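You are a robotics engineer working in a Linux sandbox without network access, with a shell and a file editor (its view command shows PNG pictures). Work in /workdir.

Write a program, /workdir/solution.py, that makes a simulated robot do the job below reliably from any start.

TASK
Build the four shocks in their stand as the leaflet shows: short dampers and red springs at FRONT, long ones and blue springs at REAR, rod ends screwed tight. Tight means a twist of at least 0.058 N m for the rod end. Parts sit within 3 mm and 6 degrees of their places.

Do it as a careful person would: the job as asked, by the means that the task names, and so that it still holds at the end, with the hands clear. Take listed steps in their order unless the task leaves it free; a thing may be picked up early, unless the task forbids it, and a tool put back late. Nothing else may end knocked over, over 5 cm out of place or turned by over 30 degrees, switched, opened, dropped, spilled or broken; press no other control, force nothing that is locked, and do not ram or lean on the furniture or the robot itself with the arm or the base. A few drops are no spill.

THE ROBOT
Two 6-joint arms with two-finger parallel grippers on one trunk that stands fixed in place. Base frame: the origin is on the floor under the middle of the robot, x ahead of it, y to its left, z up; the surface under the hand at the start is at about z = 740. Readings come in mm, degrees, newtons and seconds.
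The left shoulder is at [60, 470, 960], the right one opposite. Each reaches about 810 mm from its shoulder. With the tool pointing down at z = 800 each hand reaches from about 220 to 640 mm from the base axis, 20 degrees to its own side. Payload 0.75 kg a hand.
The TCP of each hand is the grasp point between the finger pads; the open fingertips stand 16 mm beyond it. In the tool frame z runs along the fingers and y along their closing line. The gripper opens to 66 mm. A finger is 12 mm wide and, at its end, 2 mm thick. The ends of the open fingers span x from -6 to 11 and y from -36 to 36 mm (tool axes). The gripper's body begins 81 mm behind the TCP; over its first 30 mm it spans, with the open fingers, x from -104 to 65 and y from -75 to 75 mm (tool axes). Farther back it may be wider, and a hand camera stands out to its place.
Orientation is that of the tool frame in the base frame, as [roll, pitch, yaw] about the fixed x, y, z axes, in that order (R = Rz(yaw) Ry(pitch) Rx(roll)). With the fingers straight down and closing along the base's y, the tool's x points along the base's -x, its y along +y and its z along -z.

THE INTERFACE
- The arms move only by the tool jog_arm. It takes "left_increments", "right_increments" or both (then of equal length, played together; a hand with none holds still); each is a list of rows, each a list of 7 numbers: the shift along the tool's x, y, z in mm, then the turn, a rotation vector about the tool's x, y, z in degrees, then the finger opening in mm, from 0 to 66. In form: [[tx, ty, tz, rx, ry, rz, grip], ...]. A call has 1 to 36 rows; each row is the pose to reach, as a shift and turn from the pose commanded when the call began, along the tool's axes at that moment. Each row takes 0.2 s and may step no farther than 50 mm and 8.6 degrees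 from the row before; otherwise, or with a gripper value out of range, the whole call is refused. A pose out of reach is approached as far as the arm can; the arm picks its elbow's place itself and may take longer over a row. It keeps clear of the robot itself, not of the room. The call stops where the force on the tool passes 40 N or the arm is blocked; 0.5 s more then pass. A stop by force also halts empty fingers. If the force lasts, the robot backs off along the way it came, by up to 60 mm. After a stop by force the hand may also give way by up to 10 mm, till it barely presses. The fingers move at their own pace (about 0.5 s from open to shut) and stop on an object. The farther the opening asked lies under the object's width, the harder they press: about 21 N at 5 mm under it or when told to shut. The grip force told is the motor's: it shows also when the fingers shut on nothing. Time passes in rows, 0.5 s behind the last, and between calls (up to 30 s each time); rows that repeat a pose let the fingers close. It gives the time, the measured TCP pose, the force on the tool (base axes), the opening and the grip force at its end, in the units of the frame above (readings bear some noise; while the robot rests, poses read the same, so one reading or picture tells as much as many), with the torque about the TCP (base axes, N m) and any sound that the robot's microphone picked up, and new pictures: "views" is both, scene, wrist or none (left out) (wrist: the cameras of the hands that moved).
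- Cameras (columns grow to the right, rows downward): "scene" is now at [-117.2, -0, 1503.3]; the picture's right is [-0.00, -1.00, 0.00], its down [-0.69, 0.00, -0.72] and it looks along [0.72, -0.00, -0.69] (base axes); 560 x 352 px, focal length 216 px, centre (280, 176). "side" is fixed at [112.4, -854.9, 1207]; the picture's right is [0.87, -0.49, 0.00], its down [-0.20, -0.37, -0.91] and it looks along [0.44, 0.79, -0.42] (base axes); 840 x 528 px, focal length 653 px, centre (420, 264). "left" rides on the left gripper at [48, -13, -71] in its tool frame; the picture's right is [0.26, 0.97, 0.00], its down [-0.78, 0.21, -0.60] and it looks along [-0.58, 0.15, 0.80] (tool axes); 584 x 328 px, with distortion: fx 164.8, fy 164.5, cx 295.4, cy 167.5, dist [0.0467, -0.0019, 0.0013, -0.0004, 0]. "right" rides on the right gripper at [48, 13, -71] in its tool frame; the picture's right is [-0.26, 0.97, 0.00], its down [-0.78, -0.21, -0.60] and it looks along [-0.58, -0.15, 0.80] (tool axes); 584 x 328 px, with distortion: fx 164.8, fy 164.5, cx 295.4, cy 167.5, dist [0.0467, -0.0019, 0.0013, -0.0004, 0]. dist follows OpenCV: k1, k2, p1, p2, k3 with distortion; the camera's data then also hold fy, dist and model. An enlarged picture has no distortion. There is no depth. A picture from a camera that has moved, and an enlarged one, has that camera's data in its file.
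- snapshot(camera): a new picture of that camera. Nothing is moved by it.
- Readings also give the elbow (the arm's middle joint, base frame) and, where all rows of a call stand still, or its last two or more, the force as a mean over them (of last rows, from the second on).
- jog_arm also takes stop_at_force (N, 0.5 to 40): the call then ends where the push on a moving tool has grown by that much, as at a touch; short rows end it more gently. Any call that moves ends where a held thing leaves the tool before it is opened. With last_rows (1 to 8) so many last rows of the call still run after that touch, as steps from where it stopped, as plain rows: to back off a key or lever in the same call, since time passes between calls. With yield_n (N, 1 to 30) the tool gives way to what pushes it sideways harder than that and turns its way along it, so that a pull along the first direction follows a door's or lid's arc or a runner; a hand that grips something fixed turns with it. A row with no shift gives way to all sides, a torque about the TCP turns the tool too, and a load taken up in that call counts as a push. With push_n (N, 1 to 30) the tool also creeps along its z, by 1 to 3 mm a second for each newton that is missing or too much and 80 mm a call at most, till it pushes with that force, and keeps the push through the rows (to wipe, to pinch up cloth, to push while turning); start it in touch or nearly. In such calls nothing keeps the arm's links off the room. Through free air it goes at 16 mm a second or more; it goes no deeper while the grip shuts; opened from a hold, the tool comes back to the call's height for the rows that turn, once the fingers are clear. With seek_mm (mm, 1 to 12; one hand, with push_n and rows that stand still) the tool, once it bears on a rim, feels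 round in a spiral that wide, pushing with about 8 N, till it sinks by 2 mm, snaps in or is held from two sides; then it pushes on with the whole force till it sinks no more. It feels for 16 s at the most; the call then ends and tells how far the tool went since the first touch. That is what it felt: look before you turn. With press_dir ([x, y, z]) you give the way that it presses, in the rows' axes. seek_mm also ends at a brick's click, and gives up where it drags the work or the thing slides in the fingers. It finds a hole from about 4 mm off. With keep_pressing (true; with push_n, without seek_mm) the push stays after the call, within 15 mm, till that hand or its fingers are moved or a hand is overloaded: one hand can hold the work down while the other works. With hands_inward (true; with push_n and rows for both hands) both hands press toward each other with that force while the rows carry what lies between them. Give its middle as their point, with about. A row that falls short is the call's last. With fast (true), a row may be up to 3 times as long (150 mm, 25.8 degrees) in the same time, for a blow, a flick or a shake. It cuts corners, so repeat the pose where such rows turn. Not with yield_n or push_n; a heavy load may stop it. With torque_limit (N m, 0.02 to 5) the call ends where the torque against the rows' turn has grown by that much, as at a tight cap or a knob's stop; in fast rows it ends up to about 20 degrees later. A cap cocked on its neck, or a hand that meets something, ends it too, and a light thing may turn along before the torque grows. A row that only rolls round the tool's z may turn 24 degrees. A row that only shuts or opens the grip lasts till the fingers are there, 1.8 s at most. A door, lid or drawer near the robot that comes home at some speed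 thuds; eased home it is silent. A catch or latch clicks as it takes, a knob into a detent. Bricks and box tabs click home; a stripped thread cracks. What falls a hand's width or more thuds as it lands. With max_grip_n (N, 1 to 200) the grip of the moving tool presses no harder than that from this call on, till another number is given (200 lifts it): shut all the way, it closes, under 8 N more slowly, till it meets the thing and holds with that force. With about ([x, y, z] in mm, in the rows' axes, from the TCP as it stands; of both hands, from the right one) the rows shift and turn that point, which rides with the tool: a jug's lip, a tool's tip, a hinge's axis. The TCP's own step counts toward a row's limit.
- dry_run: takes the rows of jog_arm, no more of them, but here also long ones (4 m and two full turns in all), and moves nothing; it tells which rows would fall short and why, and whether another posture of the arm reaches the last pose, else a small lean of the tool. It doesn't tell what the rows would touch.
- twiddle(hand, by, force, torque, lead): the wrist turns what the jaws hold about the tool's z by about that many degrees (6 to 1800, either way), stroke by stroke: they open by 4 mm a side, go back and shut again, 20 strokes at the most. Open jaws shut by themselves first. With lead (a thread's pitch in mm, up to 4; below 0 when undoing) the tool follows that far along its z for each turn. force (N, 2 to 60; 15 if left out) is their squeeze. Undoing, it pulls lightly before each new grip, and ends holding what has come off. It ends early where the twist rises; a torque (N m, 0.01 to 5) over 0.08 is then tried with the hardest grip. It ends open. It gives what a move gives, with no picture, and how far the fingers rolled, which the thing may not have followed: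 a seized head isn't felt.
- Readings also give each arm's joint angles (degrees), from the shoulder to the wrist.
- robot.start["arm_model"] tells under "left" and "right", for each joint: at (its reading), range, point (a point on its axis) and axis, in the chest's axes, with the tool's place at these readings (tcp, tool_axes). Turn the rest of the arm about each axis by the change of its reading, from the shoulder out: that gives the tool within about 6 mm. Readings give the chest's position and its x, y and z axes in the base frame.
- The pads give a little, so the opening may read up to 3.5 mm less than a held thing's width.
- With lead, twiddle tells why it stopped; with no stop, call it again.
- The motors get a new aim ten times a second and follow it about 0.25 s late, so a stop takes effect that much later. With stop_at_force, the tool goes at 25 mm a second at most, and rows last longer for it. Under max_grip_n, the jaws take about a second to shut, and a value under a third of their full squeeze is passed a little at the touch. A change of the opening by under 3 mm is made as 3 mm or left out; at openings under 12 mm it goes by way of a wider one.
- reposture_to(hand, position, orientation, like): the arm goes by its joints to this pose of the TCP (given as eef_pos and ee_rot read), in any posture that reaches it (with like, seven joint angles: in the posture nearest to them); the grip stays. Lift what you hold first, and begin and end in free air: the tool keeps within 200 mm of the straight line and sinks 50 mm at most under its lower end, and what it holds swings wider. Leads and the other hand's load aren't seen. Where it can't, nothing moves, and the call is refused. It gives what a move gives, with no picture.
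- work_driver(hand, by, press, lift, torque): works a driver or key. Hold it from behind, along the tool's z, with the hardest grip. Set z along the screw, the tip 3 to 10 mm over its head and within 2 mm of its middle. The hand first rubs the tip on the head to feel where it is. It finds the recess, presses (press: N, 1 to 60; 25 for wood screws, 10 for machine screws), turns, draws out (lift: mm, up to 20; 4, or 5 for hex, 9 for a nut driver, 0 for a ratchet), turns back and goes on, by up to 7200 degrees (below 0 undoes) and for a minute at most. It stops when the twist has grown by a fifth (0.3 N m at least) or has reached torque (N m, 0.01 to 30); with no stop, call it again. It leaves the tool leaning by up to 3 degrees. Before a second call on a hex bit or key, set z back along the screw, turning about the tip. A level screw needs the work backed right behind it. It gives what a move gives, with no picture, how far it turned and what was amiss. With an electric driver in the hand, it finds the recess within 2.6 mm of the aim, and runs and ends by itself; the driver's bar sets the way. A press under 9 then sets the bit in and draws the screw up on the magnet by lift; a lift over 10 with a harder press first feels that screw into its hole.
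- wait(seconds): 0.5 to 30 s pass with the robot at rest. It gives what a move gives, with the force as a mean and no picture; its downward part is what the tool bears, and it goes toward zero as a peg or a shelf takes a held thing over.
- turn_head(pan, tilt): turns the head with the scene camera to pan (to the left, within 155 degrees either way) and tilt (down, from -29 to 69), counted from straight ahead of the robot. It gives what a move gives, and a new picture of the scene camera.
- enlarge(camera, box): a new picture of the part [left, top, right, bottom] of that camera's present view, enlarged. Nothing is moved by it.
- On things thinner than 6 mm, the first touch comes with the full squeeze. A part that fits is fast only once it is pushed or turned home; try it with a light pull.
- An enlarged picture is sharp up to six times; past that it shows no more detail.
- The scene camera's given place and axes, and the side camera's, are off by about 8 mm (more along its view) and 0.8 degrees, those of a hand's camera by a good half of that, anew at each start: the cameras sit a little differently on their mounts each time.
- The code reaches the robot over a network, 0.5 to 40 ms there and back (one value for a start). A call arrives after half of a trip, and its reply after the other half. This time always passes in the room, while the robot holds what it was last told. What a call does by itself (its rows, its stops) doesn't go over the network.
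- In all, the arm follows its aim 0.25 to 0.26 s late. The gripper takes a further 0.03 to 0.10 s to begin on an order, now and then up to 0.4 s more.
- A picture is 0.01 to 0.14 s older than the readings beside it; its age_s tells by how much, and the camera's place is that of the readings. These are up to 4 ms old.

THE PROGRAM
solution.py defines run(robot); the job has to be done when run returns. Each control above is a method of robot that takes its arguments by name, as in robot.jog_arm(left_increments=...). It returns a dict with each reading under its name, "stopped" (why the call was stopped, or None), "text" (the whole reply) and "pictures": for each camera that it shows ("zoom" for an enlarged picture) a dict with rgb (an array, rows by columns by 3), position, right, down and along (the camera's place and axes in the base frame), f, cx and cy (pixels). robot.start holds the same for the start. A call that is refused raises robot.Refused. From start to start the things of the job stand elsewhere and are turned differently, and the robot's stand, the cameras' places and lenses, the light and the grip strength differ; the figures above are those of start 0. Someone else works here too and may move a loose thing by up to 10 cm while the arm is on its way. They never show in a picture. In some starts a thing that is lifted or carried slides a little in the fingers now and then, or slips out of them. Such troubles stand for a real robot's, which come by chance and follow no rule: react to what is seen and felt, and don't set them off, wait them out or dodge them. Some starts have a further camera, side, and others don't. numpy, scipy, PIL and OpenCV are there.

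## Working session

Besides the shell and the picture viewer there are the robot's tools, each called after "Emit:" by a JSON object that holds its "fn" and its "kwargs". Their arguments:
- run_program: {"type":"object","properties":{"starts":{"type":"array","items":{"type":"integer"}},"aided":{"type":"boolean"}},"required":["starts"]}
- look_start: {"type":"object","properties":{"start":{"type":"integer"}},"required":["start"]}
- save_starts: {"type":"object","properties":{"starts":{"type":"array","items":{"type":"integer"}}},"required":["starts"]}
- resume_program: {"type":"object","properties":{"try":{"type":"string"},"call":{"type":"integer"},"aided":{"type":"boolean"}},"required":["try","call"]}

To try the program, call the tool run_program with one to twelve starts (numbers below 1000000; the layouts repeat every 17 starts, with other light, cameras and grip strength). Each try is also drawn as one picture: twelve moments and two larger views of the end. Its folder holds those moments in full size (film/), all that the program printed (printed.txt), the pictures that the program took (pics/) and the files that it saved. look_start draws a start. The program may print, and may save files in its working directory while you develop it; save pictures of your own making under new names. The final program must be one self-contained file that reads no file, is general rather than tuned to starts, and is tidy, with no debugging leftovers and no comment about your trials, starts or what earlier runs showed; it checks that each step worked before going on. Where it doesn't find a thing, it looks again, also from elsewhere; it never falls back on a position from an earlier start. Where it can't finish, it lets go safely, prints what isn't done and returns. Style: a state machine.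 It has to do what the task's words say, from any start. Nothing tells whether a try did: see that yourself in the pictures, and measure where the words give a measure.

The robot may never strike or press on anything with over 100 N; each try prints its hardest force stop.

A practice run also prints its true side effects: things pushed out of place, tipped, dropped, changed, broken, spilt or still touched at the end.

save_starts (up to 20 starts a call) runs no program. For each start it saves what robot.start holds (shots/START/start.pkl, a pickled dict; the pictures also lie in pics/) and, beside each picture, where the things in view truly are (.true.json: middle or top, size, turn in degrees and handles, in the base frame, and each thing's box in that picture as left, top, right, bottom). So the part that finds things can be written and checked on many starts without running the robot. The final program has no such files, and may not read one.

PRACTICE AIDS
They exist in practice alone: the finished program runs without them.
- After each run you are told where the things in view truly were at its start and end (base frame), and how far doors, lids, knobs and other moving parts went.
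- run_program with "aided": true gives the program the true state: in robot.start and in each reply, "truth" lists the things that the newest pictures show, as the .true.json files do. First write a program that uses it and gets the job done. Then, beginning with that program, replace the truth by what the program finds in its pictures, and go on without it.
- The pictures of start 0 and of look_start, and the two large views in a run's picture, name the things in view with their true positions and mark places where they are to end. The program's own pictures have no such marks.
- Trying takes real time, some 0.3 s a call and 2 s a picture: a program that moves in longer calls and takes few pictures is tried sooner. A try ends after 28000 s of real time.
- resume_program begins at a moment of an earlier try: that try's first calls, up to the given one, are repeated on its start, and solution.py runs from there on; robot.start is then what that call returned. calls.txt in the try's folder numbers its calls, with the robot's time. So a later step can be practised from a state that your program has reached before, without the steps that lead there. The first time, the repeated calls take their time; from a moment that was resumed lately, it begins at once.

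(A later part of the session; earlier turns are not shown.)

```bash
cd /workdir; dmesg 2>/dev/null | tail -5; cat /sys/fs/cgroup/memory.events 2>/dev/null; cat /sys/fs/cgroup/memory.peak 2>/dev/null; cat src/g_job.py
```

```text
# ---------------------------------------------------------------- the job

# Hand poses as x, distance to the hand's own side, z, azimuth and lean.
CALIBRATION_POSES = [(330, 330, 200, 20, 0), (330, 330, 185, -60, 0), (330, 330, 185, 100, 0), (300, 80, 185, 55, 0),
                     (400, 50, 185, 50, 35), (380, 150, 185, 85, 30), (400, 300, 185, -15, 30), (430, 420, 185, 10, 25),
                     (400, 420, 185, 10, -20), (520, 100, 185, 40, 20)]
LOOKOUTS = np.array([(190, 280, 430, 8, 26), (270, 170, 380, 5, 8), (400, 430, 370, 45, 25), (300, 250, 380, 0, -20),
                     (440, 150, 330, 15, 22)])
LOOKOUT_SHIFT = np.array([(20, 60, -20, -15, -13), (90, -10, -20, 10, 8), (60, 20, -20, 20, -5), (30, -50, -10, 10, 0),
                          (40, 60, -10, -10, 0)])
TIGHTENING = 0.11    # N m: what the task asks for, and twice the reading's scatter
PITCH, THREAD_TRAVEL = 0.7, 4.9
MOST_HOPS, MOST_TROUBLES = 90, 20


def station_pose(arm, station):
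    x, y, z, facing, lean = station
    return np.array([x, -arm.mirror * y, z], float), attitude(arm.mirror * facing, lean)


class Job:
    """The state machine: each state is a method that returns the next state."""

    def __init__(self, robot):
        self.robot, self.bench = robot, Bench()
        self.arms = [Arm(robot, "right"), Arm(robot, "left")]
        self.sketches, self.failed = [], []
        self.hop = None
        self.hops = self.troubles = self.lost = self.searches = 0

    def run(self, state):
        while state:
            try:
                state = state()
            except (Trouble, self.robot.Refused) as trouble:
                note("TROUBLE", state.__name__, trouble)
                self.troubles += 1
                state = self.recover if self.troubles < MOST_TROUBLES + 5 else None
        self.report()

    # --- getting about

    def other(self, arm):
        return self.arms[arm is self.arms[0]]

    def ceiling(self):
        return 168.0 if self.bench.stand is None else self.bench.obstacles().ceiling()

    def planner(self):
        return Planner(self.arms, self.bench, self.failed)

    def travel(self, arm, p, R, grip=None):
        """Goes up, over everything, and ends at this pose or straight over it."""
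        ceiling = self.ceiling()
        arm.rise(ceiling)
        near(arm.berth(self.other(arm), arm.over(p, R, ceiling), R))
        arm.swing(arm.over(p, R, ceiling), R, ceiling, Obstacles([], self.bench.leaflet), grip)

    def go_to(self, arm, station, grip=None):
        p, R = station_pose(arm, station)
        if norm(arm.pose()[0] - p) > 20:
            self.travel(arm, p, R, grip)

    def park(self, arm):
        self.go_to(arm, LOOKOUTS[0], 0)

    def park_both(self):
        """Parks the arms, first the one whose way keeps farther from the other."""
        for arm in sorted(self.arms, key=lambda arm: -arm.berth(self.other(arm), *station_pose(arm, LOOKOUTS[0]))):
            self.park(arm)

    def watch(self, arm, point):
        """Sends the other hand to where its camera sees the point from the side; returns the hands that see it."""
        watcher, obstacles = self.other(arm), self.bench.obstacles()
        distance, facing = (a.ravel() for a in np.meshgrid([150.0, 200.0, 260.0], SPINS))
        R = attitude(facing, 35)
        p = np.r_[point[:2], max(self.ceiling() + 18, 175)] - distance[:, None] * heading(facing)
        cost = posture_cost(watcher, p, R) + ((np.abs(wrap(facing - azimuth(arm.pose()[1]))) - 90) / 15) ** 2 + distance / 30
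        busy = cKDTree(arm.body(arm.q))
        for k in np.flatnonzero(cost < NEVER):
            hand, camera = gripper_points(66) @ R[k].T + p[k], p[k] + R[k] @ watcher.camera_seat[0]
            ray = point + 8 * Z + np.arange(28, norm(camera - point), 6)[:, None] * unit(camera - point)
            room = busy.query(np.r_[hand, watcher.links(watcher.joints(p[k], R[k]))])[0].min()
            cost[k] += NEVER * (room < 70 or obstacles.clearance(hand) < 10) + 20 * ramp(room, 110, 70) + 30 * ramp(obstacles.clearance(ray), 8, 0)
        for k in np.argsort(cost)[:min((cost < NEVER).sum(), 16)]:
            if watcher.berth(arm, p[k], R[k]) > 55:
                note("watch", facing[k], distance[k], cost[k], cost[k] - cost.min())
                self.travel(watcher, p[k], R[k], 66)
                return [arm, watcher]
        return [arm]

    # --- measuring

    def close_up(self, arm, points, margin, *shown):
        """An enlarged view of these points, with the parts that may confuse it hidden."""
        view = arm.zoom(arm.look(), points, margin)
        p, R = self.other(arm).pose()
        outlines = [finger @ R.T + p for finger in finger_points(self.other(arm).gap)]
        outlines += [piece for part in self.bench.loose + self.bench.mounted() if part not in shown for piece in part.hull()]
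        return view.masked([piece for piece in outlines if view.inside(view.project(piece)).any()])

    def sight(self, arm, part):
        """Measures a resting part from close by."""
        view = self.close_up(arm, part.ends(), 24, part)
        middle, before = part.at(part.middle), part.R
        score, share = self.bench.refine([view], part, 12.0)
        part.R = max(part.R @ rot_z(np.arange(0, 360, 1 if part.round else 180)), key=lambda R: np.sum(R * before))
        note("sight", score, share, part.at(part.middle) - middle, rotvec(part.R @ before.T))
        keep("sight", view, part.detail(), part.p, part.R)
        return score > 0.5 and share > 0.45

    def gauge(self, eyes, entry):
        """Measures how the part sits in the hand, against the stand or cup that it is to meet at entry."""
        arm, part, slot = self.hop.arm, self.hop.part, self.hop.slot
        shock = [] if slot is None else self.bench.shocks[slot]
        guide = [] if slot is None else {"damper": STAND, "rod end": [CUP_EDGES]}.get(part.kind, [])
        guide_p, guide_R = (shock[-1].p, shock[-1].R) if shock else self.bench.stand
        p, R = arm.pose()
        points = [entry, p + R @ part.seat[0], p + R @ PAD]
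        points += [guide_p + 4 * Z] if guide == [CUP_EDGES] else [guide_p + np.sign(SLOT_PLACES[slot]) * 50 * guide_R[:, 1]] if guide else []
        views = [self.close_up(eye, points, 14, *shock) for eye in eyes]
        p, R = arm.pose()
        part.p, part.R = p + R @ part.seat[0], R @ part.seat[1]
        for view in views if guide else []:
            ray = unit(guide_p - view.p)
            across = unit(np.cross(Z, ray))
            frame = np.array([across, np.cross(ray, across), ray]).T
            seen, _, share = fit([view.masked(part.hull(), 2)], guide, guide_p, guide_R, [2, 2, 0.3, 0.01, 0.01, 0.01], frame=frame)
            view.p = view.p - (seen - guide_p) * (share > 0.3)
            note(" guide", share, (seen - guide_p) @ frame)
            keep("guide", view, guide[-1], guide_p, guide_R)
        if guide == STAND:
            views = [view.masked([piece @ guide_R.T + guide_p for piece in STAND[2].pieces], 0.3) for view in views]
        shape, pads = part.detail(held=True), p + R @ PAD
        poses = [(pads + turn @ (part.p - pads), turn @ part.R) for turn in rot(np.arange(-24.0, 25.0, 6.0)[:, None] * R[:, 1])]
        found_p, found_R, score, share = locate(views, shape, poses, spread(8, 1.0, (R[:, 0], R[:, 2])), [3, 3, 3, 5, 5, 0.1 if part.round else 8],
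                                                part.waist, [-20, -7, 7, 20] if part.kind == "damper" else [0])
        note("gauge", score, share, found_p - part.p, rotvec(found_R @ part.R.T))
        for view in views: keep("held", view, shape, found_p, found_R)
        if share < 0.5:
            raise Trouble(f"the {part} does not show between the fingers")
        part.p, part.R, part.seat = found_p, found_R, (R.T @ (found_p - p), R.T @ found_R)

    # --- states

    def calibrate(self):
        """Fits each arm's model to where its camera finds itself over the mat's grid."""
        for arm in self.arms:
            arm.anchor(arm.joints(np.array([300, -arm.mirror * 330, 280.0]), attitude(0, 0)))
        for arm in self.arms:
            arm.calibration[12:15] = self.arms[0].calibration[12:15]
            for station in CALIBRATION_POSES:
                self.travel(arm, *station_pose(arm, station))
                view = arm.look(9.0 if not arm.sightings else 4.5 if len(arm.sightings) < 3 else 3.0)
                if view.errors is not None:
                    arm.sightings.append((arm.q, view.p, view.R, view.errors))
                    self.sketches.append(view)
                    arm.calibrate()
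            note("calibrated", len(arm.sightings), arm.calibration[:6], arm.calibration[12:15])
            self.park(arm)
        self.bench.deck = [Slab(np.mean([arm.calibration[12:15] for arm in self.arms], 0), 0, (190, 620), 96)]
        return self.search

    def survey(self):
        """Checks that the parts are still where they were."""
        self.park_both()
        changed = self.bench.lacking() > self.lost or self.bench.gone([arm.look() for arm in self.arms])
        return self.search if changed else self.choose

    def search(self):
        """Looks from more and more places, other ones at each repeat, for the parts that are not accounted for."""
        bench, views = self.bench, []
        for lookout, least in zip(LOOKOUTS + self.searches * LOOKOUT_SHIFT, (0.8, 0.7, 0.55, 0.55, 0.48)):
            for arm in self.arms:
                self.go_to(arm, lookout, 0)
            views += [arm.panorama() for arm in self.arms]
            if bench.stand is None:
                bench.find_stand(views)
                if bench.stand is None:
                    continue
                bench.find_table(views + self.sketches)
                self.sketches = []
            bench.find_boards(views)
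            note("gone", [str(part) for part in bench.gone(views)])
            bench.forget(bench.gone(views))
            bench.find_mounted(views)
            while bench.lacking() and bench.find_parts(views, least):
                pass
            if not bench.lacking():
                break
        note("search", len(views), [(str(part), count) for part, count in bench.missing()])
        shot(self, views)
        self.lost = bench.lacking()
        self.park_both()
        return self.choose

    def choose(self):
        """Takes up the leaflet's steps in their order."""
        bench = self.bench
        checkpoint(self)
        self.hops += 1
        if all(bench.tight) or self.hops > MOST_HOPS or self.troubles > MOST_TROUBLES:
            return self.finish
        slack = [slot for slot, shock in enumerate(bench.shocks) if len(shock) == len(KINDS) and not bench.tight[slot]]
        if slack:
            self.hop = self.planner().turning(slack[0])
            note("HOP turn", self.hops, describe(self.hop))
            return self.inspect
        self.hop = bench.stand and self.planner().next_hop(KINDS[min(map(len, bench.shocks))])
        if self.hop:
            note("HOP", self.hops, describe(self.hop))
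            self.searches = 0
            return self.pick
        self.searches += 1
        bench.forget_loose()
        return self.search if self.searches < 3 else self.finish

    def pick(self):
        """Goes over the part, measures it and comes down to it."""
        hop, bench = self.hop, self.bench
        arm, part, waist, opening = hop.arm, hop.part, hop.waist(), hop.opening()
        (p, R), access = hop.grasp_pose(), self.planner().access(hop)
        hover = (np.concatenate(part.hull())[:, 2].max() - part.at(waist)[2] + 24) * Z
        steeply = part.upright() and part.height > 50 and leaning(R) > 30
        if steeply:
            steep = attitude(azimuth(R), 25)
            self.travel(arm, p + arm.lengths[2] * (steep - R)[:, 2] * [1, 1, 0], steep, opening)
        else:
            self.travel(arm, p, R, opening)
            arm.move(p + hover, R)
        if not self.sight(arm, part):
            bench.forget_loose()
            raise Trouble(f"the {part} is not where it was")
        (planned_p, planned_R), (p, R) = (p, R), hop.grasp_pose()
        if norm(p - planned_p) > 8 or norm(rotvec(R @ planned_R.T)) > 14:
            self.failed.append((part.at(part.middle), planned_R))
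            return self.choose
        if self.planner().access(hop) > access + 5:
            return self.choose
        if steeply:
            self.travel(arm, p, R)
            arm.look()
        arm.settle(p + 0.6 * hover, R, 2.0, 2)
        error = arm.settle(p, R, 0.9, 4)
        note("reach", error)
        if error > 3.5:
            bench.forget_loose()
            raise Trouble(f"something is in the way of the {part}")
        return self.push if isinstance(hop, Nudge) else self.grip

    def push(self):
        """Pushes the part out into the open; the search then finds how it has come to lie."""
        arm, way, (p, R) = self.hop.arm, self.hop.way(), self.hop.grasp_pose()
        self.bench.loose.remove(self.hop.part)
        arm.move(p + (NUDGE + 4) * way, R, step=4.0, free=False)
        arm.move(p + (NUDGE - 2) * way + 3 * Z, R, free=False)
        arm.rise(self.ceiling())
        return self.survey

    def grip(self):
        """Shuts the fingers on the part and checks by their gap that they have it."""
        hop, bench = self.hop, self.bench
        arm, part, waist, (p, R) = hop.arm, hop.part, hop.waist(), hop.arm.pose()
        gap, by_faces = arm.squeeze(0), abs(hop.grasp[0, 1]) > 0.7
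        gaps = [(5.5, 14.6), (21, 25.5)] if hop.pinch else [part.gaps] if part.kind != "rod end" else [(5.5, 10.5) if by_faces else (11, 14.6)]
        note("grip", gap)
        bench.loose.remove(part)
        if not any(low < gap < high for low, high in gaps):
            arm.squeeze(hop.opening())
            raise Trouble(f"the fingers did not close on the {part}")
        arm.held, part.seat = part, ((part.at(waist) - p) @ R * [1, 0, 1] - waist * hop.grasp[2], hop.grasp.T)
        return self.carry

    def carry(self):
        arm, part, goal = self.hop.arm, self.hop.part, self.hop.goal
        R, gap = goal.R @ self.hop.grasp, arm.gap
        self.travel(arm, goal.p - R @ part.seat[0], R)
        note("carried", arm.gap)
        if arm.gap < min(gap - 2, 5):
            raise Trouble(f"the {part} has left the fingers")
        return self.place if goal.upright() and not self.hop.pinch else self.lay_down

    def lay_down(self):
        """Lays the part on the mat; the search then finds how it has come to lie."""
        arm, part, goal = self.hop.arm, self.hop.part, self.hop.goal
        waist = self.hop.waist()
        R, point = goal.R @ self.hop.grasp, part.seat[0] + waist * part.seat[1][:, 2]
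        depth = arm.lower(point, goal.at(waist), R, 1.0)
        note("laid", depth)
        self.let_go(arm, self.hop.opening())
        return self.survey

    def place(self):
        """Lowers the part upright onto the mat, into its slot, or onto its shock."""
        arm, part, goal, slot = self.hop.arm, self.hop.part, self.hop.goal, self.hop.slot
        # Height over the goal at which the part meets what takes it, and the least and most that it has to go on from there.
        height, least, most = (0.0, -2.0, 1.5) if slot is None else {
            "damper": (TAB, 12.0, 15.7), "spring": (part.neck - 34, part.neck - 39, part.neck - 36),
            "cup": (20.0, 10.5, 12.0), "rod end": (6.2, -0.5, 3.0)}[part.kind]
        entry, eyes, lead = goal.p + height * Z, None, 0.0
        hover = (44 if part.kind == "spring" and slot is not None else 18) * Z
        R = goal.R @ self.hop.grasp
        for _ in range(6):
            arm.move(entry + hover - R @ part.seat[0], R)
            eyes = eyes or self.watch(arm, entry)
            for _ in range(2):
                self.gauge(eyes, entry)
                R = turn_between(part.R[:, 2], Z) @ arm.pose()[1]
                if part.kind == "damper":
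                    R = rot_z(wrap(azimuth(goal.R) - azimuth(R @ part.seat[1]), 180)) @ R
                else:
                    R = min(rot_z(np.array([0.0, -8, 8, -16, 16])) @ R,
                            key=lambda R: posture_cost(arm, entry + hover - R @ part.seat[0], R) >= NEVER)
                if norm(rotvec(R @ arm.pose()[1].T)) < 7:
                    break
                arm.move(entry + hover - R @ part.seat[0], R)
            if posture_cost(arm, goal.p - R @ part.seat[0], R) >= NEVER:
                raise Trouble(f"the {part} has slid too far in the fingers")
            depth = arm.lower(part.seat[0], entry, R, min(most, 21), lead)
            lead -= 0.6 * np.clip(dot(arm.spot(part.seat[0]) - entry, heading(arm.q[0])), -5, 3)
            if part.kind == "damper" and 0.8 < depth < least:
                depth = arm.coax(part.seat[0], entry, R, most)
            if most > 21 and depth > 19:
                arm.move(entry - most * Z - R @ part.seat[0], R, free=False)
                depth = (entry - arm.spot(part.seat[0]))[2]
            note("depth", depth, traced())
            for eye in eyes[1:]: keep("down", eye.zoom(eye.look(), [entry, entry + 15 * Z], 15))
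            if slot is not None and part.kind == "rod end":
                if least < depth < most:
                    return self.start_thread
            elif depth > least:
                return self.release
        raise Trouble(f"the {part} does not go home")

    def let_go(self, arm, opening):
        arm.relax()
        arm.squeeze(opening)
        arm.held = None
        arm.rise(self.ceiling())

    def release(self):
        """Opens the fingers and measures how the part has come to stand."""
        bench, (_, arm, part, _, goal, slot, _) = self.bench, self.hop
        part.p, part.R = goal.p, goal.R
        bench.loose.append(part)
        self.let_go(arm, part.opening)
        shock = [] if slot is None else bench.shocks[slot]
        views = [self.close_up(eye, part.ends(), 16, part, *shock) for eye in self.arms if norm(eye.pose()[0] - part.p) < 350]
        shifts = np.concatenate([spread(3, 1.0) + z * Z for z in range(-2, 12)])
        p, R, score, share = locate(views, part.detail(), [(part.p, part.R)], shifts, [2, 2, 3, 3, 3, 20 * (part.kind == "rod end") + 0.1], part.middle)
        offset = p + part.middle * R[:, 2] - part.at(part.middle)
        note("check", score, share, offset, rotvec(R @ part.R.T))
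        for view in views: keep("check", view, part.detail(), p, R)
        if score < 0.35 or share < 0.4:
            bench.loose.remove(part)
        elif slot is None:
            part.p = part.p + offset * [1, 1, 0]
        elif offset[2] > 2.0:
            part.p = part.p + offset
        elif slot in bench.wanting(part):
            bench.loose.remove(part)
            shock.append(part)
        return self.survey

    def start_thread(self):
        """Gives the rod end its first turn, in the grip that brought it."""
        _, arm, part, grasp, goal, slot, _ = self.hop
        arm.relax()
        self.park(self.other(arm))
        eye, pad = goal.at(part.waist + THREAD_TRAVEL), part.seat[0] + part.waist * part.seat[1][:, 2]
        R = arm.pose()[1]
        arm.glide(arm.cone(eye - 5 * Z, pad, R, wrap(azimuth(goal.R @ grasp) - azimuth(R)) - STROKE), dwell=1, free=False)
        offset = arm.spot(pad) - eye
        note("first", offset, arm.gap)
        if offset[2] < -3.2:
            raise Trouble("the rod end has slipped off the rod")
        part.p, part.R = goal.p + THREAD_TRAVEL * Z, rot_z(azimuth(arm.pose()[1]))
        self.bench.shocks[slot].append(part)
        arm.squeeze(part.opening)
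        arm.held = None
        return self.screw

    def screw(self):
        """Turns the rod end stroke by stroke, the hand swinging round the rod, till two grips in a row meet the twist."""
        _, arm, part, grasp, goal, slot, _ = self.hop
        first, lean = azimuth(goal.R @ grasp), leaning(goal.R @ grasp)
        last, met, idle, latest = first - STROKE, 0, [], []
        now = last - 15 + (azimuth(part.R) - last + 15) % 90
        self.park(self.other(arm))
        for stroke in range(48):
            eye = part.at(part.waist)
            start = min(now + (86 if now < last + 20 else 4), first)
            R = attitude(start, lean)
            if norm(arm.spot(PAD) - eye) > 15:
                self.travel(arm, eye - R @ PAD, R, part.opening)
                arm.move(eye + 20 * Z - R @ PAD, R)
            else:
                arm.glide(arm.cone(eye, PAD, attitude(now, lean), start - now), dwell=2)
            error = arm.settle(eye - R @ PAD, R, 1.8, 3)
            gap = arm.squeeze(0)
            if gap < 4:
                raise Trouble("the rod end is not between the fingers")
            height = max(part.p[2] - goal.p[2], 0.0)
            path = arm.cone(goal.at(part.waist + height - 4), PAD, R, last - start)
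            tight, felt = arm.turn(path, 1 if met else 2 if height < 2.4 else len(path), TIGHTENING, idle)
            if not tight:
                idle, latest = idle + latest, felt
            now = last + wrap(azimuth(arm.pose()[1]) - last)
            stroked(arm, start, now, error, gap, tight)
            part.p = goal.at(height - PITCH * (start - now - 4) / 360)
            met = met + 1 if tight and start - now < 35 else int(tight)
            arm.squeeze(part.opening)
            if met == 2:
                break
        note("screwed", stroke, met, strokes())
        arm.relax()
        self.bench.tight[slot] = met == 2
        return self.inspect

    def inspect(self):
        """Measures the rod end on its rod: it has to be down on its cup, to have met the twist there, and to stand upright."""
        bench, (_, arm, part, grasp, goal, slot, _) = self.bench, self.hop
        R = rot_z(-STROKE / 2) @ goal.R @ grasp
        self.travel(arm, goal.at(part.waist) - R @ PAD, R, 40)
        eyes, foot, spins = self.watch(arm, goal.p), bench.slot(slot), part.rests()[0][1]
        points = [goal.p - 12 * Z, goal.at(part.height + THREAD_TRAVEL)]
        offset = None
        for margin, reach in ((12, 2.0), (12, 2.0), (32, 5.0)):
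            self.robot.wait(seconds=8.0 if offset is not None else 2.0)
            views = [self.close_up(eye, points, margin, *bench.shocks[slot]) for eye in eyes]
            shifts = np.concatenate([spread(reach, 0.3 * reach + 0.4) + z * Z for z in range(-1, 8)])
            poses = [(foot + tilt @ (goal.p - foot), tilt @ spin) for tilt in rot(spread(12.1 * (reach > 2), 4.0)) for spin in spins]
            p, R, score, share = locate(views, part.shape, poses, shifts, [2, 2, 3, 2, 2, 15], 12)
            offset = p + 12 * R[:, 2] - goal.at(12)
            note("seated", score, share, offset, angle(R[:, 2], Z))
            for view in views: keep("seated", view, part.shape, p, R)
            if score > 0.75 and share > 0.6 and norm(offset[:2]) < 2:
                break
        if score < 0.45:
            bench.forget([part])
            return self.survey
        part.p, part.R = goal.p + offset, rot_z(azimuth(R))
        bench.tight[slot] &= offset[2] < 1.2 and norm(offset) < 3
        self.hops += not bench.tight[slot]
        return self.survey if bench.tight[slot] or self.hops > MOST_HOPS else self.screw

    def recover(self):
        """Frees the hands after trouble: what they still hold goes back onto the mat."""
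        if self.hop:
            place = self.hop.goal if self.hop.arm.held else self.hop.part
            self.failed.append((place.at(place.middle), place.R @ self.hop.grasp))
        for arm in self.arms:
            if not arm.held or arm.gap < 4:
                arm.held = None
                arm.squeeze(max(arm.grip, arm.gap + 12 * (arm.gap < 30)))
            arm.regain()
        for arm in self.arms:
            if arm.held:
                self.park(self.other(arm))
                self.hop = self.planner().put_away(arm)
                note("HOP away", describe(self.hop))
                return self.carry
        return self.survey

    def finish(self):
        self.park_both()
        return None

    def report(self):
        for index, shock in enumerate(self.bench.shocks):
            lacking = KINDS[len(shock):] or ["tightening"] * (not self.bench.tight[index])
            if lacking:
                print(f"Not done: shock {index + 1} from the front lacks its {', '.join(lacking)}.")


def run(robot):
    job = Job(robot)
    job.run(job.calibrate)
```

```bash
cd /workdir; cat src/c_arm.py
```

```text
# ---------------------------------------------------------------- arms

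class Arm:
    """One arm: its kinematics, their calibration, and moves that allow for the joints' friction.

    Joint vectors hold waist, shoulder, elbow, forearm roll, wrist pitch and wrist roll.
    """

    # Standard errors of the joint zeros, the camera's seat, the base's place, the links' flex and the base's tilt.
    DOUBT = np.r_[[3.0] * 6, [4.0] * 3, [0.5] * 3, 50.0, 50.0, 10.0, [1.0] * 3, 0.3, 0.3]
    # Per joint: lag = sag + sag per load + direction * (play + play per load), and how far each term is in doubt.
    FRICTION = np.array([[0, 0, 0.15, 0], [0, -1.65, 0.15, 1.15], [0, -0.3, 0.2, 0.2],
                         [0, -0.8, 0.2, 0.1], [0, -0.3, 0.2, 0.1], [0, 0, 0.2, 0]])
    FRICTION_DOUBT = np.outer([0.05, 0.3, 0.15, 0.12, 0.12, 0.08], [0.7, 1.0, 0.5, 0.7])

    def __init__(self, robot, side):
        self.robot, self.side = robot, side
        start = robot.start
        model = start["arm_model"][side]
        used = [0, 1, 3, 4, 5, 6]
        shoulder, elbow, wrist = np.array(model["point"])[[1, 3, 5]]
        self.shoulder = shoulder + start["chest position"]
        self.lengths = norm(np.array([elbow - shoulder, wrist - elbow, model["tcp"] - wrist]))
        bend = angle(elbow - shoulder, Z) * np.sign((elbow - shoulder)[:2] @ (wrist - shoulder)[:2]) - model["at"][1]
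        self.mirror = model["axis"][0][2]
        self.signs = np.array([self.mirror, 1, 1, self.mirror, 1, self.mirror])
        self.zeros = np.array([0, bend, -bend, 0, 0, 0])
        self.limits = np.array(model["range"])[used] + self.zeros[:, None]
        self.limits[2, 0], self.limits[4, 0] = 4.0, 2.0
        self.used = used
        self.calibration = np.zeros(len(self.DOUBT))
        self.sightings = []
        self.held, self.adrift = None, True
        self.drift = np.zeros(6)
        self.read(start)
        self.aim = self.forward(self.q)
        self.grip = self.gap
        camera, (p, R) = View(start["pictures"][side]), self.aim
        self.camera_seat = R.T @ (camera.p - p), R.T @ camera.R
        self.friction = self.FRICTION.copy()
        self.friction_doubt = np.array([np.diag(row ** 2) for row in self.FRICTION_DOUBT])

    # --- kinematics as the motors read them

    def chain(self, q):
        upper = rot_z(q[..., 0]) @ rot_y(q[..., 1])
        fore = upper @ rot_y(q[..., 2])
        R = fore @ rot_z(q[..., 3]) @ rot_y(q[..., 4]) @ rot_z(q[..., 5])
        elbow = self.shoulder + self.lengths[0] * upper[..., 2]
        wrist = elbow + self.lengths[1] * fore[..., 2]
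        return elbow, wrist, wrist + self.lengths[2] * R[..., 2], R

    def forward(self, q):
        return self.chain(q)[2:]

    def inverse(self, p, R):
        a, b, c = self.lengths
        d = p - c * R[..., 2] - self.shoulder
        elbow = np.degrees(np.arccos(np.clip((dot(d, d) - a * a - b * b) / (2 * a * b), -1, 1)))
        waist = atan2(d[..., 1], d[..., 0])
        shoulder = atan2(norm(d[..., :2]), d[..., 2]) - atan2(b * sin(elbow), a + b * cos(elbow))
        M = (rot_z(waist) @ rot_y(shoulder + elbow)).mT @ R
        return stack(waist, shoulder, elbow, atan2(M[..., 1, 2], M[..., 0, 2]),
                     atan2(norm(M[..., :2, 2]), M[..., 2, 2]), atan2(M[..., 2, 1], -M[..., 2, 0]))

    def load(self, q):
        """Gravity's lever on each joint, about 1 at full stretch."""
        elbow, wrist, p, R = self.chain(q)
        out, middle, moment = heading(q[..., 0]), (wrist + p) / 2, np.cross(R[..., 2], -Z)
        return stack(0, dot(middle - self.shoulder, out) / 600, dot(middle - elbow, out) / 350,
                     dot(moment, unit(wrist - elbow)), dot(moment, (R @ rot_z(-q[..., 5]))[..., 1]), 0)

    # --- calibrated kinematics

    def flex(self, q, c):
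        return c[:6] + np.r_[0, c[15], c[16], c[17], c[17], 0] * self.load(q)

    def to_world(self, p, c):
        return self.shoulder + (p - self.shoulder) @ rot([c[18], c[19], 0]).T + c[12:15] - MAT_HEIGHT * Z

    def model_pose(self, q, c):
        p, R = self.forward(q + self.flex(q, c))
        return self.to_world(p, c), rot([c[18], c[19], 0]) @ R

    def camera_in_tool(self, c=None):
        c = self.calibration if c is None else c
        return self.camera_seat[0] + c[6:9], rot(c[9:12]) @ self.camera_seat[1]

    def pose(self):
        """The hand's true pose in the world."""
        p, R = self.model_pose(self.q, self.calibration)
        return p + self.drift[:3], rot(self.drift[3:]) @ R

    def camera(self):
        (p, R), (seat, axes) = self.pose(), self.camera_in_tool()
        return p + R @ seat, R @ axes

    def joints(self, p, R):
        """The joint readings at which the hand truly has this pose."""
        c = self.calibration
        tilt = rot([c[18], c[19], 0]).T
        place = self.shoulder + (p - self.drift[:3] + MAT_HEIGHT * Z - c[12:15] - self.shoulder) @ tilt.T
        q = self.inverse(place, tilt @ rot(-self.drift[3:]) @ R)
        return q - self.flex(q - c[:6], c)

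    def links(self, q):
        """Points along the arm's two links, in the world."""
        elbow, wrist = self.chain(q)[:2]
        return self.to_world(np.r_[np.linspace(self.shoulder, elbow, 6), np.linspace(elbow, wrist, 8)], self.calibration)

    def margin(self, q):
        """Degrees left to the nearest joint limit or singular posture."""
        return np.minimum(q - self.limits[:, 0], self.limits[:, 1] - q).min(-1)

    def calibrate(self):
        def misfit(c):
            seat, axes = self.camera_in_tool(c)
            rows = [c / self.DOUBT]
            for q, seen_p, seen_R, errors in self.sightings:
                p, R = self.model_pose(q, c)
                rows.append(np.r_[seen_p - p - R @ seat, rotvec(seen_R @ (R @ axes).T)]
                            / np.hypot(errors, [0.3, 0.3, 0.3, 0.08, 0.08, 0.08]))
            return np.concatenate(rows)

        fit = least_squares(misfit, self.calibration, loss="soft_l1", f_scale=2.0, x_scale=self.DOUBT, max_nfev=15)
        self.calibration, self.drift = fit.x, np.zeros(6)
        return np.abs(fit.fun[len(fit.x):]).reshape(-1, 6).max(1)

    # --- readings and pictures

    def read(self, reply):
        """Takes the joint angles from a reply, made finer by the pose that it gives."""
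        q = np.array(reply[self.side + "_joint angles"])[self.used] * self.signs + self.zeros
        seen_p = np.array(reply[self.side + "_eef_pos"])
        seen_R = Rotation.from_euler("xyz", reply[self.side + "_ee_rot"], degrees=True).as_matrix()

        def misfit(joints):
            p, R = self.forward(joints)
            return np.r_[(seen_p - p) / 0.06, rotvec(seen_R @ R.T) / 0.04, (q - joints) / 0.04]

        error = misfit(q)
        slope = np.array([error - misfit(q + 0.01 * e) for e in np.eye(6)]).T / 0.01
        self.q = q + np.linalg.lstsq(slope, error, rcond=None)[0]
        self.gap = reply[self.side + "_finger_gap"]
        self.reply = reply

    def placed(self, picture, mat=None):
        """The picture as a view in the world; the pose read with it brings the joints up to date."""
        view = View(picture, mat)
        R = view.R @ self.camera_seat[1].T
        p = view.p - R @ self.camera_seat[0]
        self.q = self.q + wrap(self.inverse(p, R) - self.inverse(*self.forward(self.q)))
        view.p, view.R = self.camera()
        self.hide_fingers(view)
        return view

    def hide_fingers(self, view):
        p, R = self.pose()
        for finger in finger_points(self.gap, zs=(16, 0, -20, -40, -54)):
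            view.block(finger @ R.T + p, 0.6 * view.scale(p))

    def look(self, doubt=1.0):
        """A wide picture; where it shows the grid, the hand's pose is corrected by it."""
        view = self.placed(self.robot.snapshot(camera=self.side)["pictures"][self.side])
        view.errors = GridLocator(view).locate(doubt)
        if view.errors is not None and doubt <= 1:
            p, R = self.camera()
            known = np.array([0.6, 0.6, 0.6, 0.15, 0.15, 0.15]) ** 2
            gain = known / (known + view.errors ** 2)
            turn = gain[3:] * rotvec(view.R @ R.T)
            shift = gain[:3] * (view.p - p) + np.cross(np.radians(turn), self.pose()[0] - p)
            self.drift = self.drift + np.r_[shift, turn]
            view.p, view.R = self.camera()
        return view

    def enlarged(self, wide, middle, half):
        middle = np.clip(middle, half, wide.size - half)
        box = [int(round(x)) for x in np.r_[middle - half, middle + half]]
        return self.placed(self.robot.enlarge(camera=self.side, box=box)["pictures"]["zoom"], wide.mat).lit_like(wide)

    def zoom(self, wide, points, margin=6.0, most=6.0):
        """An enlarged picture that holds these world points with a margin (mm) round them."""
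        points = np.atleast_2d(points)
        wide.p, wide.R = self.camera()
        local = (points - wide.p) @ wide.R
        uv = wide.pixels(local)
        pad = margin * wide.focal[0] / max(local[:, 2].min(), 20.0)
        middle = (uv.min(0) + uv.max(0)) / 2
        half = wide.size / 2 * np.clip(((np.ptp(uv, axis=0) + 2 * pad) / wide.size).max(), 1 / most, 0.9)
        view = self.enlarged(wide, middle, half)
        view.demand = 0.25
        return view

    def panorama(self, power=4.2):
        """The half of the wide view that the shut fingers leave free, stitched from enlarged pictures."""
        wide = self.placed(self.robot.snapshot(camera=self.side)["pictures"][self.side])
        focal, half = power * wide.focal[0], wide.size / (2 * power)
        size = (focal * np.array([3.0, 1.1])).astype(int)
        lens = np.array([[focal, 0, 1.5 * focal], [0, focal, focal], [0, 0, 1]])
        rgb, best = np.zeros((size[1], size[0], 3), np.float32), np.zeros(size[::-1], np.uint8)
        inland = np.minimum.outer(*(np.minimum(np.arange(n), np.arange(n)[::-1]) for n in wide.size[::-1])).astype(np.uint8)
        for v in np.linspace(half[1], wide.centre[1] - 0.5 * half[1], 3):
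            for u in np.linspace(1.25 * half[0], wide.size[0] - 1.25 * half[0], 5):
                tile = self.enlarged(wide, np.array([u, v]), half)
                (fx, fy), (cx, cy) = tile.focal, tile.centre
                warp = lens @ self.camera()[1].T @ tile.R @ np.linalg.inv([[fx, 0, cx], [0, fy, cy], [0, 0, 1]])
                depth = cv2.warpPerspective(inland, warp, size)
                rgb[depth > best] = cv2.warpPerspective(tile.rgb, warp, size)[depth > best]
                best = np.maximum(best, depth)
        p, R = self.camera()
        view = View(dict(rgb=rgb, f=focal, cx=lens[0, 2] + 0.5, cy=lens[1, 2] + 0.5, position=p,
                         right=R[:, 0], down=R[:, 1], along=R[:, 2]), wide.mat)
        view.blocked[best < 2] = 1
        self.hide_fingers(view)
        view.errors = GridLocator(view).locate(1.0)
        return view

    # --- moves

    def lag_terms(self, q, direction):
        load = self.load(q)
        return np.c_[np.ones(6), load, direction, direction * np.abs(load)]

    def lag(self, q, direction):
        """How far the command has to lead the joints while they slide that way (0: stay put)."""
        return (self.friction * self.lag_terms(q, direction)).sum(1)

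    def jitter(self, turning=True):
        """Standard error, in each joint, of the aim that the motors get; it is less while the aim does not turn."""
        p, R = self.forward(self.q)
        shaken = [self.inverse(p + 0.3 * e, R) for e in np.eye(3)] + [self.inverse(p, rot(0.25 * turning * e) @ R) for e in np.eye(3)]
        return norm(wrap(np.array(shaken) - self.inverse(p, R)).T)

    def learn_friction(self, lag, direction, pushed):
        terms, jitter = self.lag_terms(self.q, direction), self.jitter()
        for j in np.flatnonzero(pushed):
            doubt = self.friction_doubt[j] + np.diag((0.06 * self.FRICTION_DOUBT[j]) ** 2)
            variance = terms[j] @ doubt @ terms[j] + jitter[j] ** 2 + 0.06 ** 2
            surprise = lag[j] - self.friction[j] @ terms[j]
            gain = doubt @ terms[j] / (variance * max(1.0, surprise ** 2 / variance / 4))
            self.friction[j] += gain * surprise
            self.friction_doubt[j] = doubt - np.outer(gain, terms[j] @ doubt)

    def send(self, commands):
        """Plays (joints, opening) commands, one a row, with rows put between those too far apart."""
        poses, (p0, R0) = [], self.aim
        for q, grip in commands:
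            p, R = self.forward(np.clip(q, self.limits[:, 0] + 0.05, self.limits[:, 1] - 0.05))
            turn = rotvec(R0.T @ R)
            steps = int(max(norm(p - p0) / 48, norm(turn) / 8.4)) + 1
            poses += [(p0 + (p - p0) * k / steps, R0 @ rot(turn * k / steps), grip) for k in range(1, steps + 1)]
            p0, R0 = p, R
        while poses:
            count = len(poses) if len(poses) <= 36 else min(36, len(poses) - 6)
            (p0, R0), batch, poses = self.aim, poses[:count], poses[count:]
            far = [k for k, pose in enumerate(batch) if norm(rotvec(R0.T @ pose[1])) > 150]
            if far:
                batch, poses = batch[:far[0]], batch[far[0]:] + poses
            rows = [[*map(float, np.r_[R0.T @ (p - p0), rotvec(R0.T @ R)]), min(float(grip), 66.0)] for p, R, grip in batch]
            reply = self.robot.jog_arm(**{self.side + "_increments": rows})
            self.aim, self.grip = batch[-1][:2], batch[-1][2]
            self.read(reply)
            p, R = self.forward(self.q)
            if reply["stopped"] or norm(p - self.aim[0]) > 70 or norm(rotvec(R @ self.aim[1].T)) > 14:
                self.aim, self.adrift = (p, R), True
                raise Trouble(f"the {self.side} arm was held up: {reply['stopped'] or 'it fell short'}")

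    def anchor(self, q):
        """Goes to a posture by an absolute command, after which the aim is known exactly."""
        p, R = self.forward(q)
        joints = np.zeros(7)
        joints[self.used] = (q - self.zeros) * self.signs
        self.read(self.robot.reposture_to(hand=self.side, position=p.tolist(), like=joints.tolist(),
                                          orientation=Rotation.from_matrix(R).as_euler("xyz", degrees=True).tolist()))
        self.aim, self.adrift = (p, R), False

    def regain(self):
        """After a stop the aim is not known: lifts the hand clear and anchors it there."""
        if self.adrift:
            self.shift(45 * Z)
            self.anchor(self.q + self.lag(self.q, np.zeros(6)))

    def leading(self, path, grip):
        """The commands that draw the joints along these postures, and the way in which each joint slides last."""
        commands, last, direction = [], self.q, np.zeros(6)
        for q in path:
            step = q - last
            moving = np.abs(step) > 0.02
            direction = np.where(moving, np.sign(step), direction)
            last = np.where(moving, q, last)
            commands.append((q + self.lag(q, direction), grip))
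        return commands, direction

    def glide(self, path, grip=None, dwell=3, free=True):
        """Follows a list of joint postures and ends with the command in the middle of the joints' play."""
        grip = self.grip if grip is None else grip
        (commands, direction), goal = self.leading(path, grip), path[-1]
        self.send(commands + commands[-1:] * dwell + [(goal + self.lag(goal, np.zeros(6)), grip)])
        if free:
            self.learn_friction(commands[-1][0] - self.q, direction, (direction != 0) & (np.abs(self.q - goal) < 2.5))

    def relax(self):
        """Takes off whatever force the hand exerts."""
        self.send([(self.q + self.lag(self.q, np.zeros(6)), self.grip)])

    def line(self, poses, step=25.0, start=None):
        """Joint postures along straight pieces through these poses."""
        path, (p0, R0) = [], start or self.pose()
        for p, R in poses:
            turn = rotvec(R0.T @ R)
            steps = int(max(norm(p - p0) / step, norm(turn) / min(7.0, step))) + 1
            path += [self.joints(p0 + (p - p0) * k / steps, R0 @ rot(turn * k / steps)) for k in range(1, steps + 1)]
            p0, R0 = p, R
        return path

    def sweep(self, q0, q1):
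        """Postures along a straight line in the joints."""
        steps = int(max(np.abs(q1 - q0) / [3.5, 3.5, 4, 5, 5, 6.5])) + 1
        return [q0 + (q1 - q0) * k / steps for k in range(1, steps + 1)]

    def cone(self, point, pad, R, turn):
        """Postures that turn the tool from R round the upright through the point, with that point of the tool on it."""
        return [self.joints(point - turned @ pad, turned) for turned in rot_z(np.linspace(0, turn, int(abs(turn) / 7) + 2)[1:]) @ R]

    def twist(self, readings=0):
        """The torque (N m) against a turn round the tool's z: as last read, or the mean with so many more readings."""
        torques = [self.reply[self.side + "_wrist_torque"]]
        for _ in range(readings):
            self.squeeze(self.grip, 1)
            torques.append(self.reply[self.side + "_wrist_torque"])
        twisted(self, [-dot(torque, self.forward(self.q)[1][:, 2]) for torque in torques])
        return -dot(np.mean(torques, 0), self.forward(self.q)[1][:, 2])

    def turn(self, path, rows, twist, idle):
        """Turns what the fingers hold round the upright, so many rows at a time, till it resists with that twist (N m).

        idle holds the azimuths and readings of strokes that met no resistance. Returns whether the twist was met,
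        and this stroke's readings; a thing that wedges the fingers open has met it sooner.
        """
        commands, gap, felt = self.leading(path, 0)[0], self.gap, []
        azimuths, readings = np.reshape(idle, (-1, 2)).T
        for k in range(0, len(commands), rows):
            self.send(commands[k:k + rows])
            R = self.pose()[1]
            weights = np.exp(-(wrap(azimuths - azimuth(R)) / 12) ** 2)
            mark = weights @ readings / (weights.sum() + 1) + twist * cos(leaning(R)) * (1 if self.gap < gap + 0.9 else 0.7)
            reading = self.twist(3) if self.twist() > mark - 0.035 else self.twist()
            DEV['mark'] = mark
            if reading > mark:
                return True, felt
            felt.append((azimuth(R), reading))
        return False, felt

    def bulk(self):
        """Points over the hand and what it holds, in the tool's frame."""
        return np.concatenate([gripper_points(self.gap)] + ([self.held.in_hand()] if self.held else []))

    def body(self, q):
        """Points over the links, the hand and what it holds, in the world."""
        p, R = self.model_pose(q, self.calibration)
        return np.r_[self.bulk() @ R.T + p, self.links(q)]

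    def berth(self, other, p, R):
        """How near this arm comes to the other one on its way to that pose."""
        busy = cKDTree(other.body(other.q))
        return min(busy.query(self.body(q))[0].min() for q in self.sweep(self.q, self.joints(p, R))[::-2])

    def over(self, p, R, ceiling):
        """The place straight over p at which the hand and what it holds clear the ceiling."""
        return p + max(ceiling - p[2] - (self.bulk() @ R[2]).min(), 0) * Z

    def rise(self, ceiling):
        p, R = self.pose()
        if self.over(p, R, ceiling)[2] > p[2] + 4:
            self.move(self.over(p, R, ceiling), R)

    def swing(self, p, R, ceiling, walls, grip=None):
        """Goes to a pose by the joints, with the shoulder raised wherever the way would dip under the ceiling or meet a wall."""
        path, bulk = np.array(self.sweep(self.q, self.joints(p, R))), self.bulk()
        raised = np.zeros(len(path))
        for k, q in enumerate(path[:-1]):
            spare = min(20, 7 * (k + 1), 7 * (len(path) - 1 - k))
            while raised[k] < 40:
                place, axes = self.model_pose(q - raised[k] * np.eye(6)[1], self.calibration)
                points = bulk @ axes.T + place
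                if points[:, 2].min() > ceiling + spare - 3 and walls.clearance(points) > spare / 2:
                    break
                raised[k] += 1
        apart = np.abs(np.subtract.outer(*[np.arange(len(path))] * 2))
        path[:-1, 1] -= (raised - 3 * apart).max(1)[:-1]
        self.glide(list(path), grip)

    def move(self, p, R, grip=None, step=25.0, free=True):
        self.glide(self.line([(p, R)], step), grip, free=free)

    def settle(self, p, R, within=0.4, tries=6, point=np.zeros(3), weights=(1, 1, 0.5)):
        """Corrects the pose until that point of the tool is within so many mm of its place."""
        for attempt in range(tries + 1):
            now_p, now_R = self.pose()
            error = norm((p + R @ point - now_p - now_R @ point) * weights)
            if attempt == tries or error < within and norm(rotvec(R @ now_R.T)) < 1.0:
                return error
            self.move(p, R)

    def squeeze(self, opening, rows=2):
        """Works the fingers alone; returns the gap that they come to."""
        self.read(self.robot.jog_arm(**{self.side + "_increments": [[0.0] * 6 + [min(float(opening), 66.0)]] * rows}))
        self.grip = opening
        return self.gap

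    def spot(self, point):
        """Where that point of the tool is in the world."""
        p, R = self.pose()
        return p + R @ point

    def shift(self, step):
        """Shifts the command without turning it, which keeps the aim steady."""
        p, R = self.aim
        self.send([(self.inverse(p + step, R), self.grip)])

    def lower(self, point, entry, R, depth, lead=0.0):
        """Lowers a point of the tool onto entry and up to depth beyond it; returns how deep it got.

        The steps keep within the fan of directions in which no joint has to turn back; lead starts them farther out.
        """
        out = unit((entry - self.shoulder) * [1, 1, 0])
        side = np.cross(Z, out)
        elbow, wrist = self.chain(self.joints(entry - R @ point, R))[:2]
        least, most = (link[2] / dot(link, out) for link in (wrist - elbow, wrist - self.shoulder))
        slant = min(-0.05, most - 0.15)
        start = entry - R @ point + 16 * (Z - slant * out) + lead * out - 2.8 * side
        for _ in range(3):
            self.move(start + 8 * (Z - slant * out) - 3 * side, R)
            q = self.joints(start, R)
            sliding = np.sign(q - self.q) * [0, 0, 0, 1, 1, 1] + [1, 1, 1, 0, 0, 0]
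            self.send([(q + self.lag(q, sliding), self.grip)] * 2)
            wide = dot(self.spot(point) - entry, out + slant * Z) - lead
            note("wide", wide)
            if -1.3 < wide < 2.5:
                break
            start = start - 0.8 * (wide - 0.4) * out
        parked, last_aside, stalled, lowest = False, np.inf, 0.0, np.inf
        while True:
            offset = self.spot(point) - entry
            trace(offset @ np.array([out, side, Z]).T)
            height, aside = offset[2], -dot(offset, side)
            if height < lowest - 0.4:
                lowest, stalled = height, 0.0
            if height < -depth or stalled > (4.5 if height < 2 else 9):
                return -height
            down = np.clip(0.3 * abs(height), 1.0, 2.5)
            wide = dot(offset, out) + slant * max(height, 0)
            outward = np.clip(slant * down * (height > 0) - 0.45 * (wide - 0.2) * (height > 0), (least - 0.15) * down, most * down)
            if parked or height < 0.5:
                sideways = 0.0
            elif aside < 0.65:
                parked, sideways = True, -1.3
            else:
                sideways = np.clip(0.5 * (aside - 0.3), 0.2, 1.6) + 0.25 * (last_aside - aside < 0.1)
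            self.shift(outward * out + sideways * side - down * Z)
            last_aside, stalled = aside, stalled + down


    def coax(self, point, entry, R, depth):
        """Works a tapered tip that has caught in its slot's mouth on in, turning it to and fro under a light push."""
        for turn in (5, -5, 9, -9):
            offset, turned = self.spot(point) - entry, rot_z(turn) @ R
            self.move(entry + offset * [-0.5, -0.5, 1] - 6 * Z - turned @ point, turned, free=False)
            note("coax", self.spot(point) - entry)
            if self.spot(point)[2] < entry[2] - 6:
                self.move(entry - (depth + 2) * Z - R @ point, R, free=False)
                break
        return (entry - self.spot(point))[2]
```

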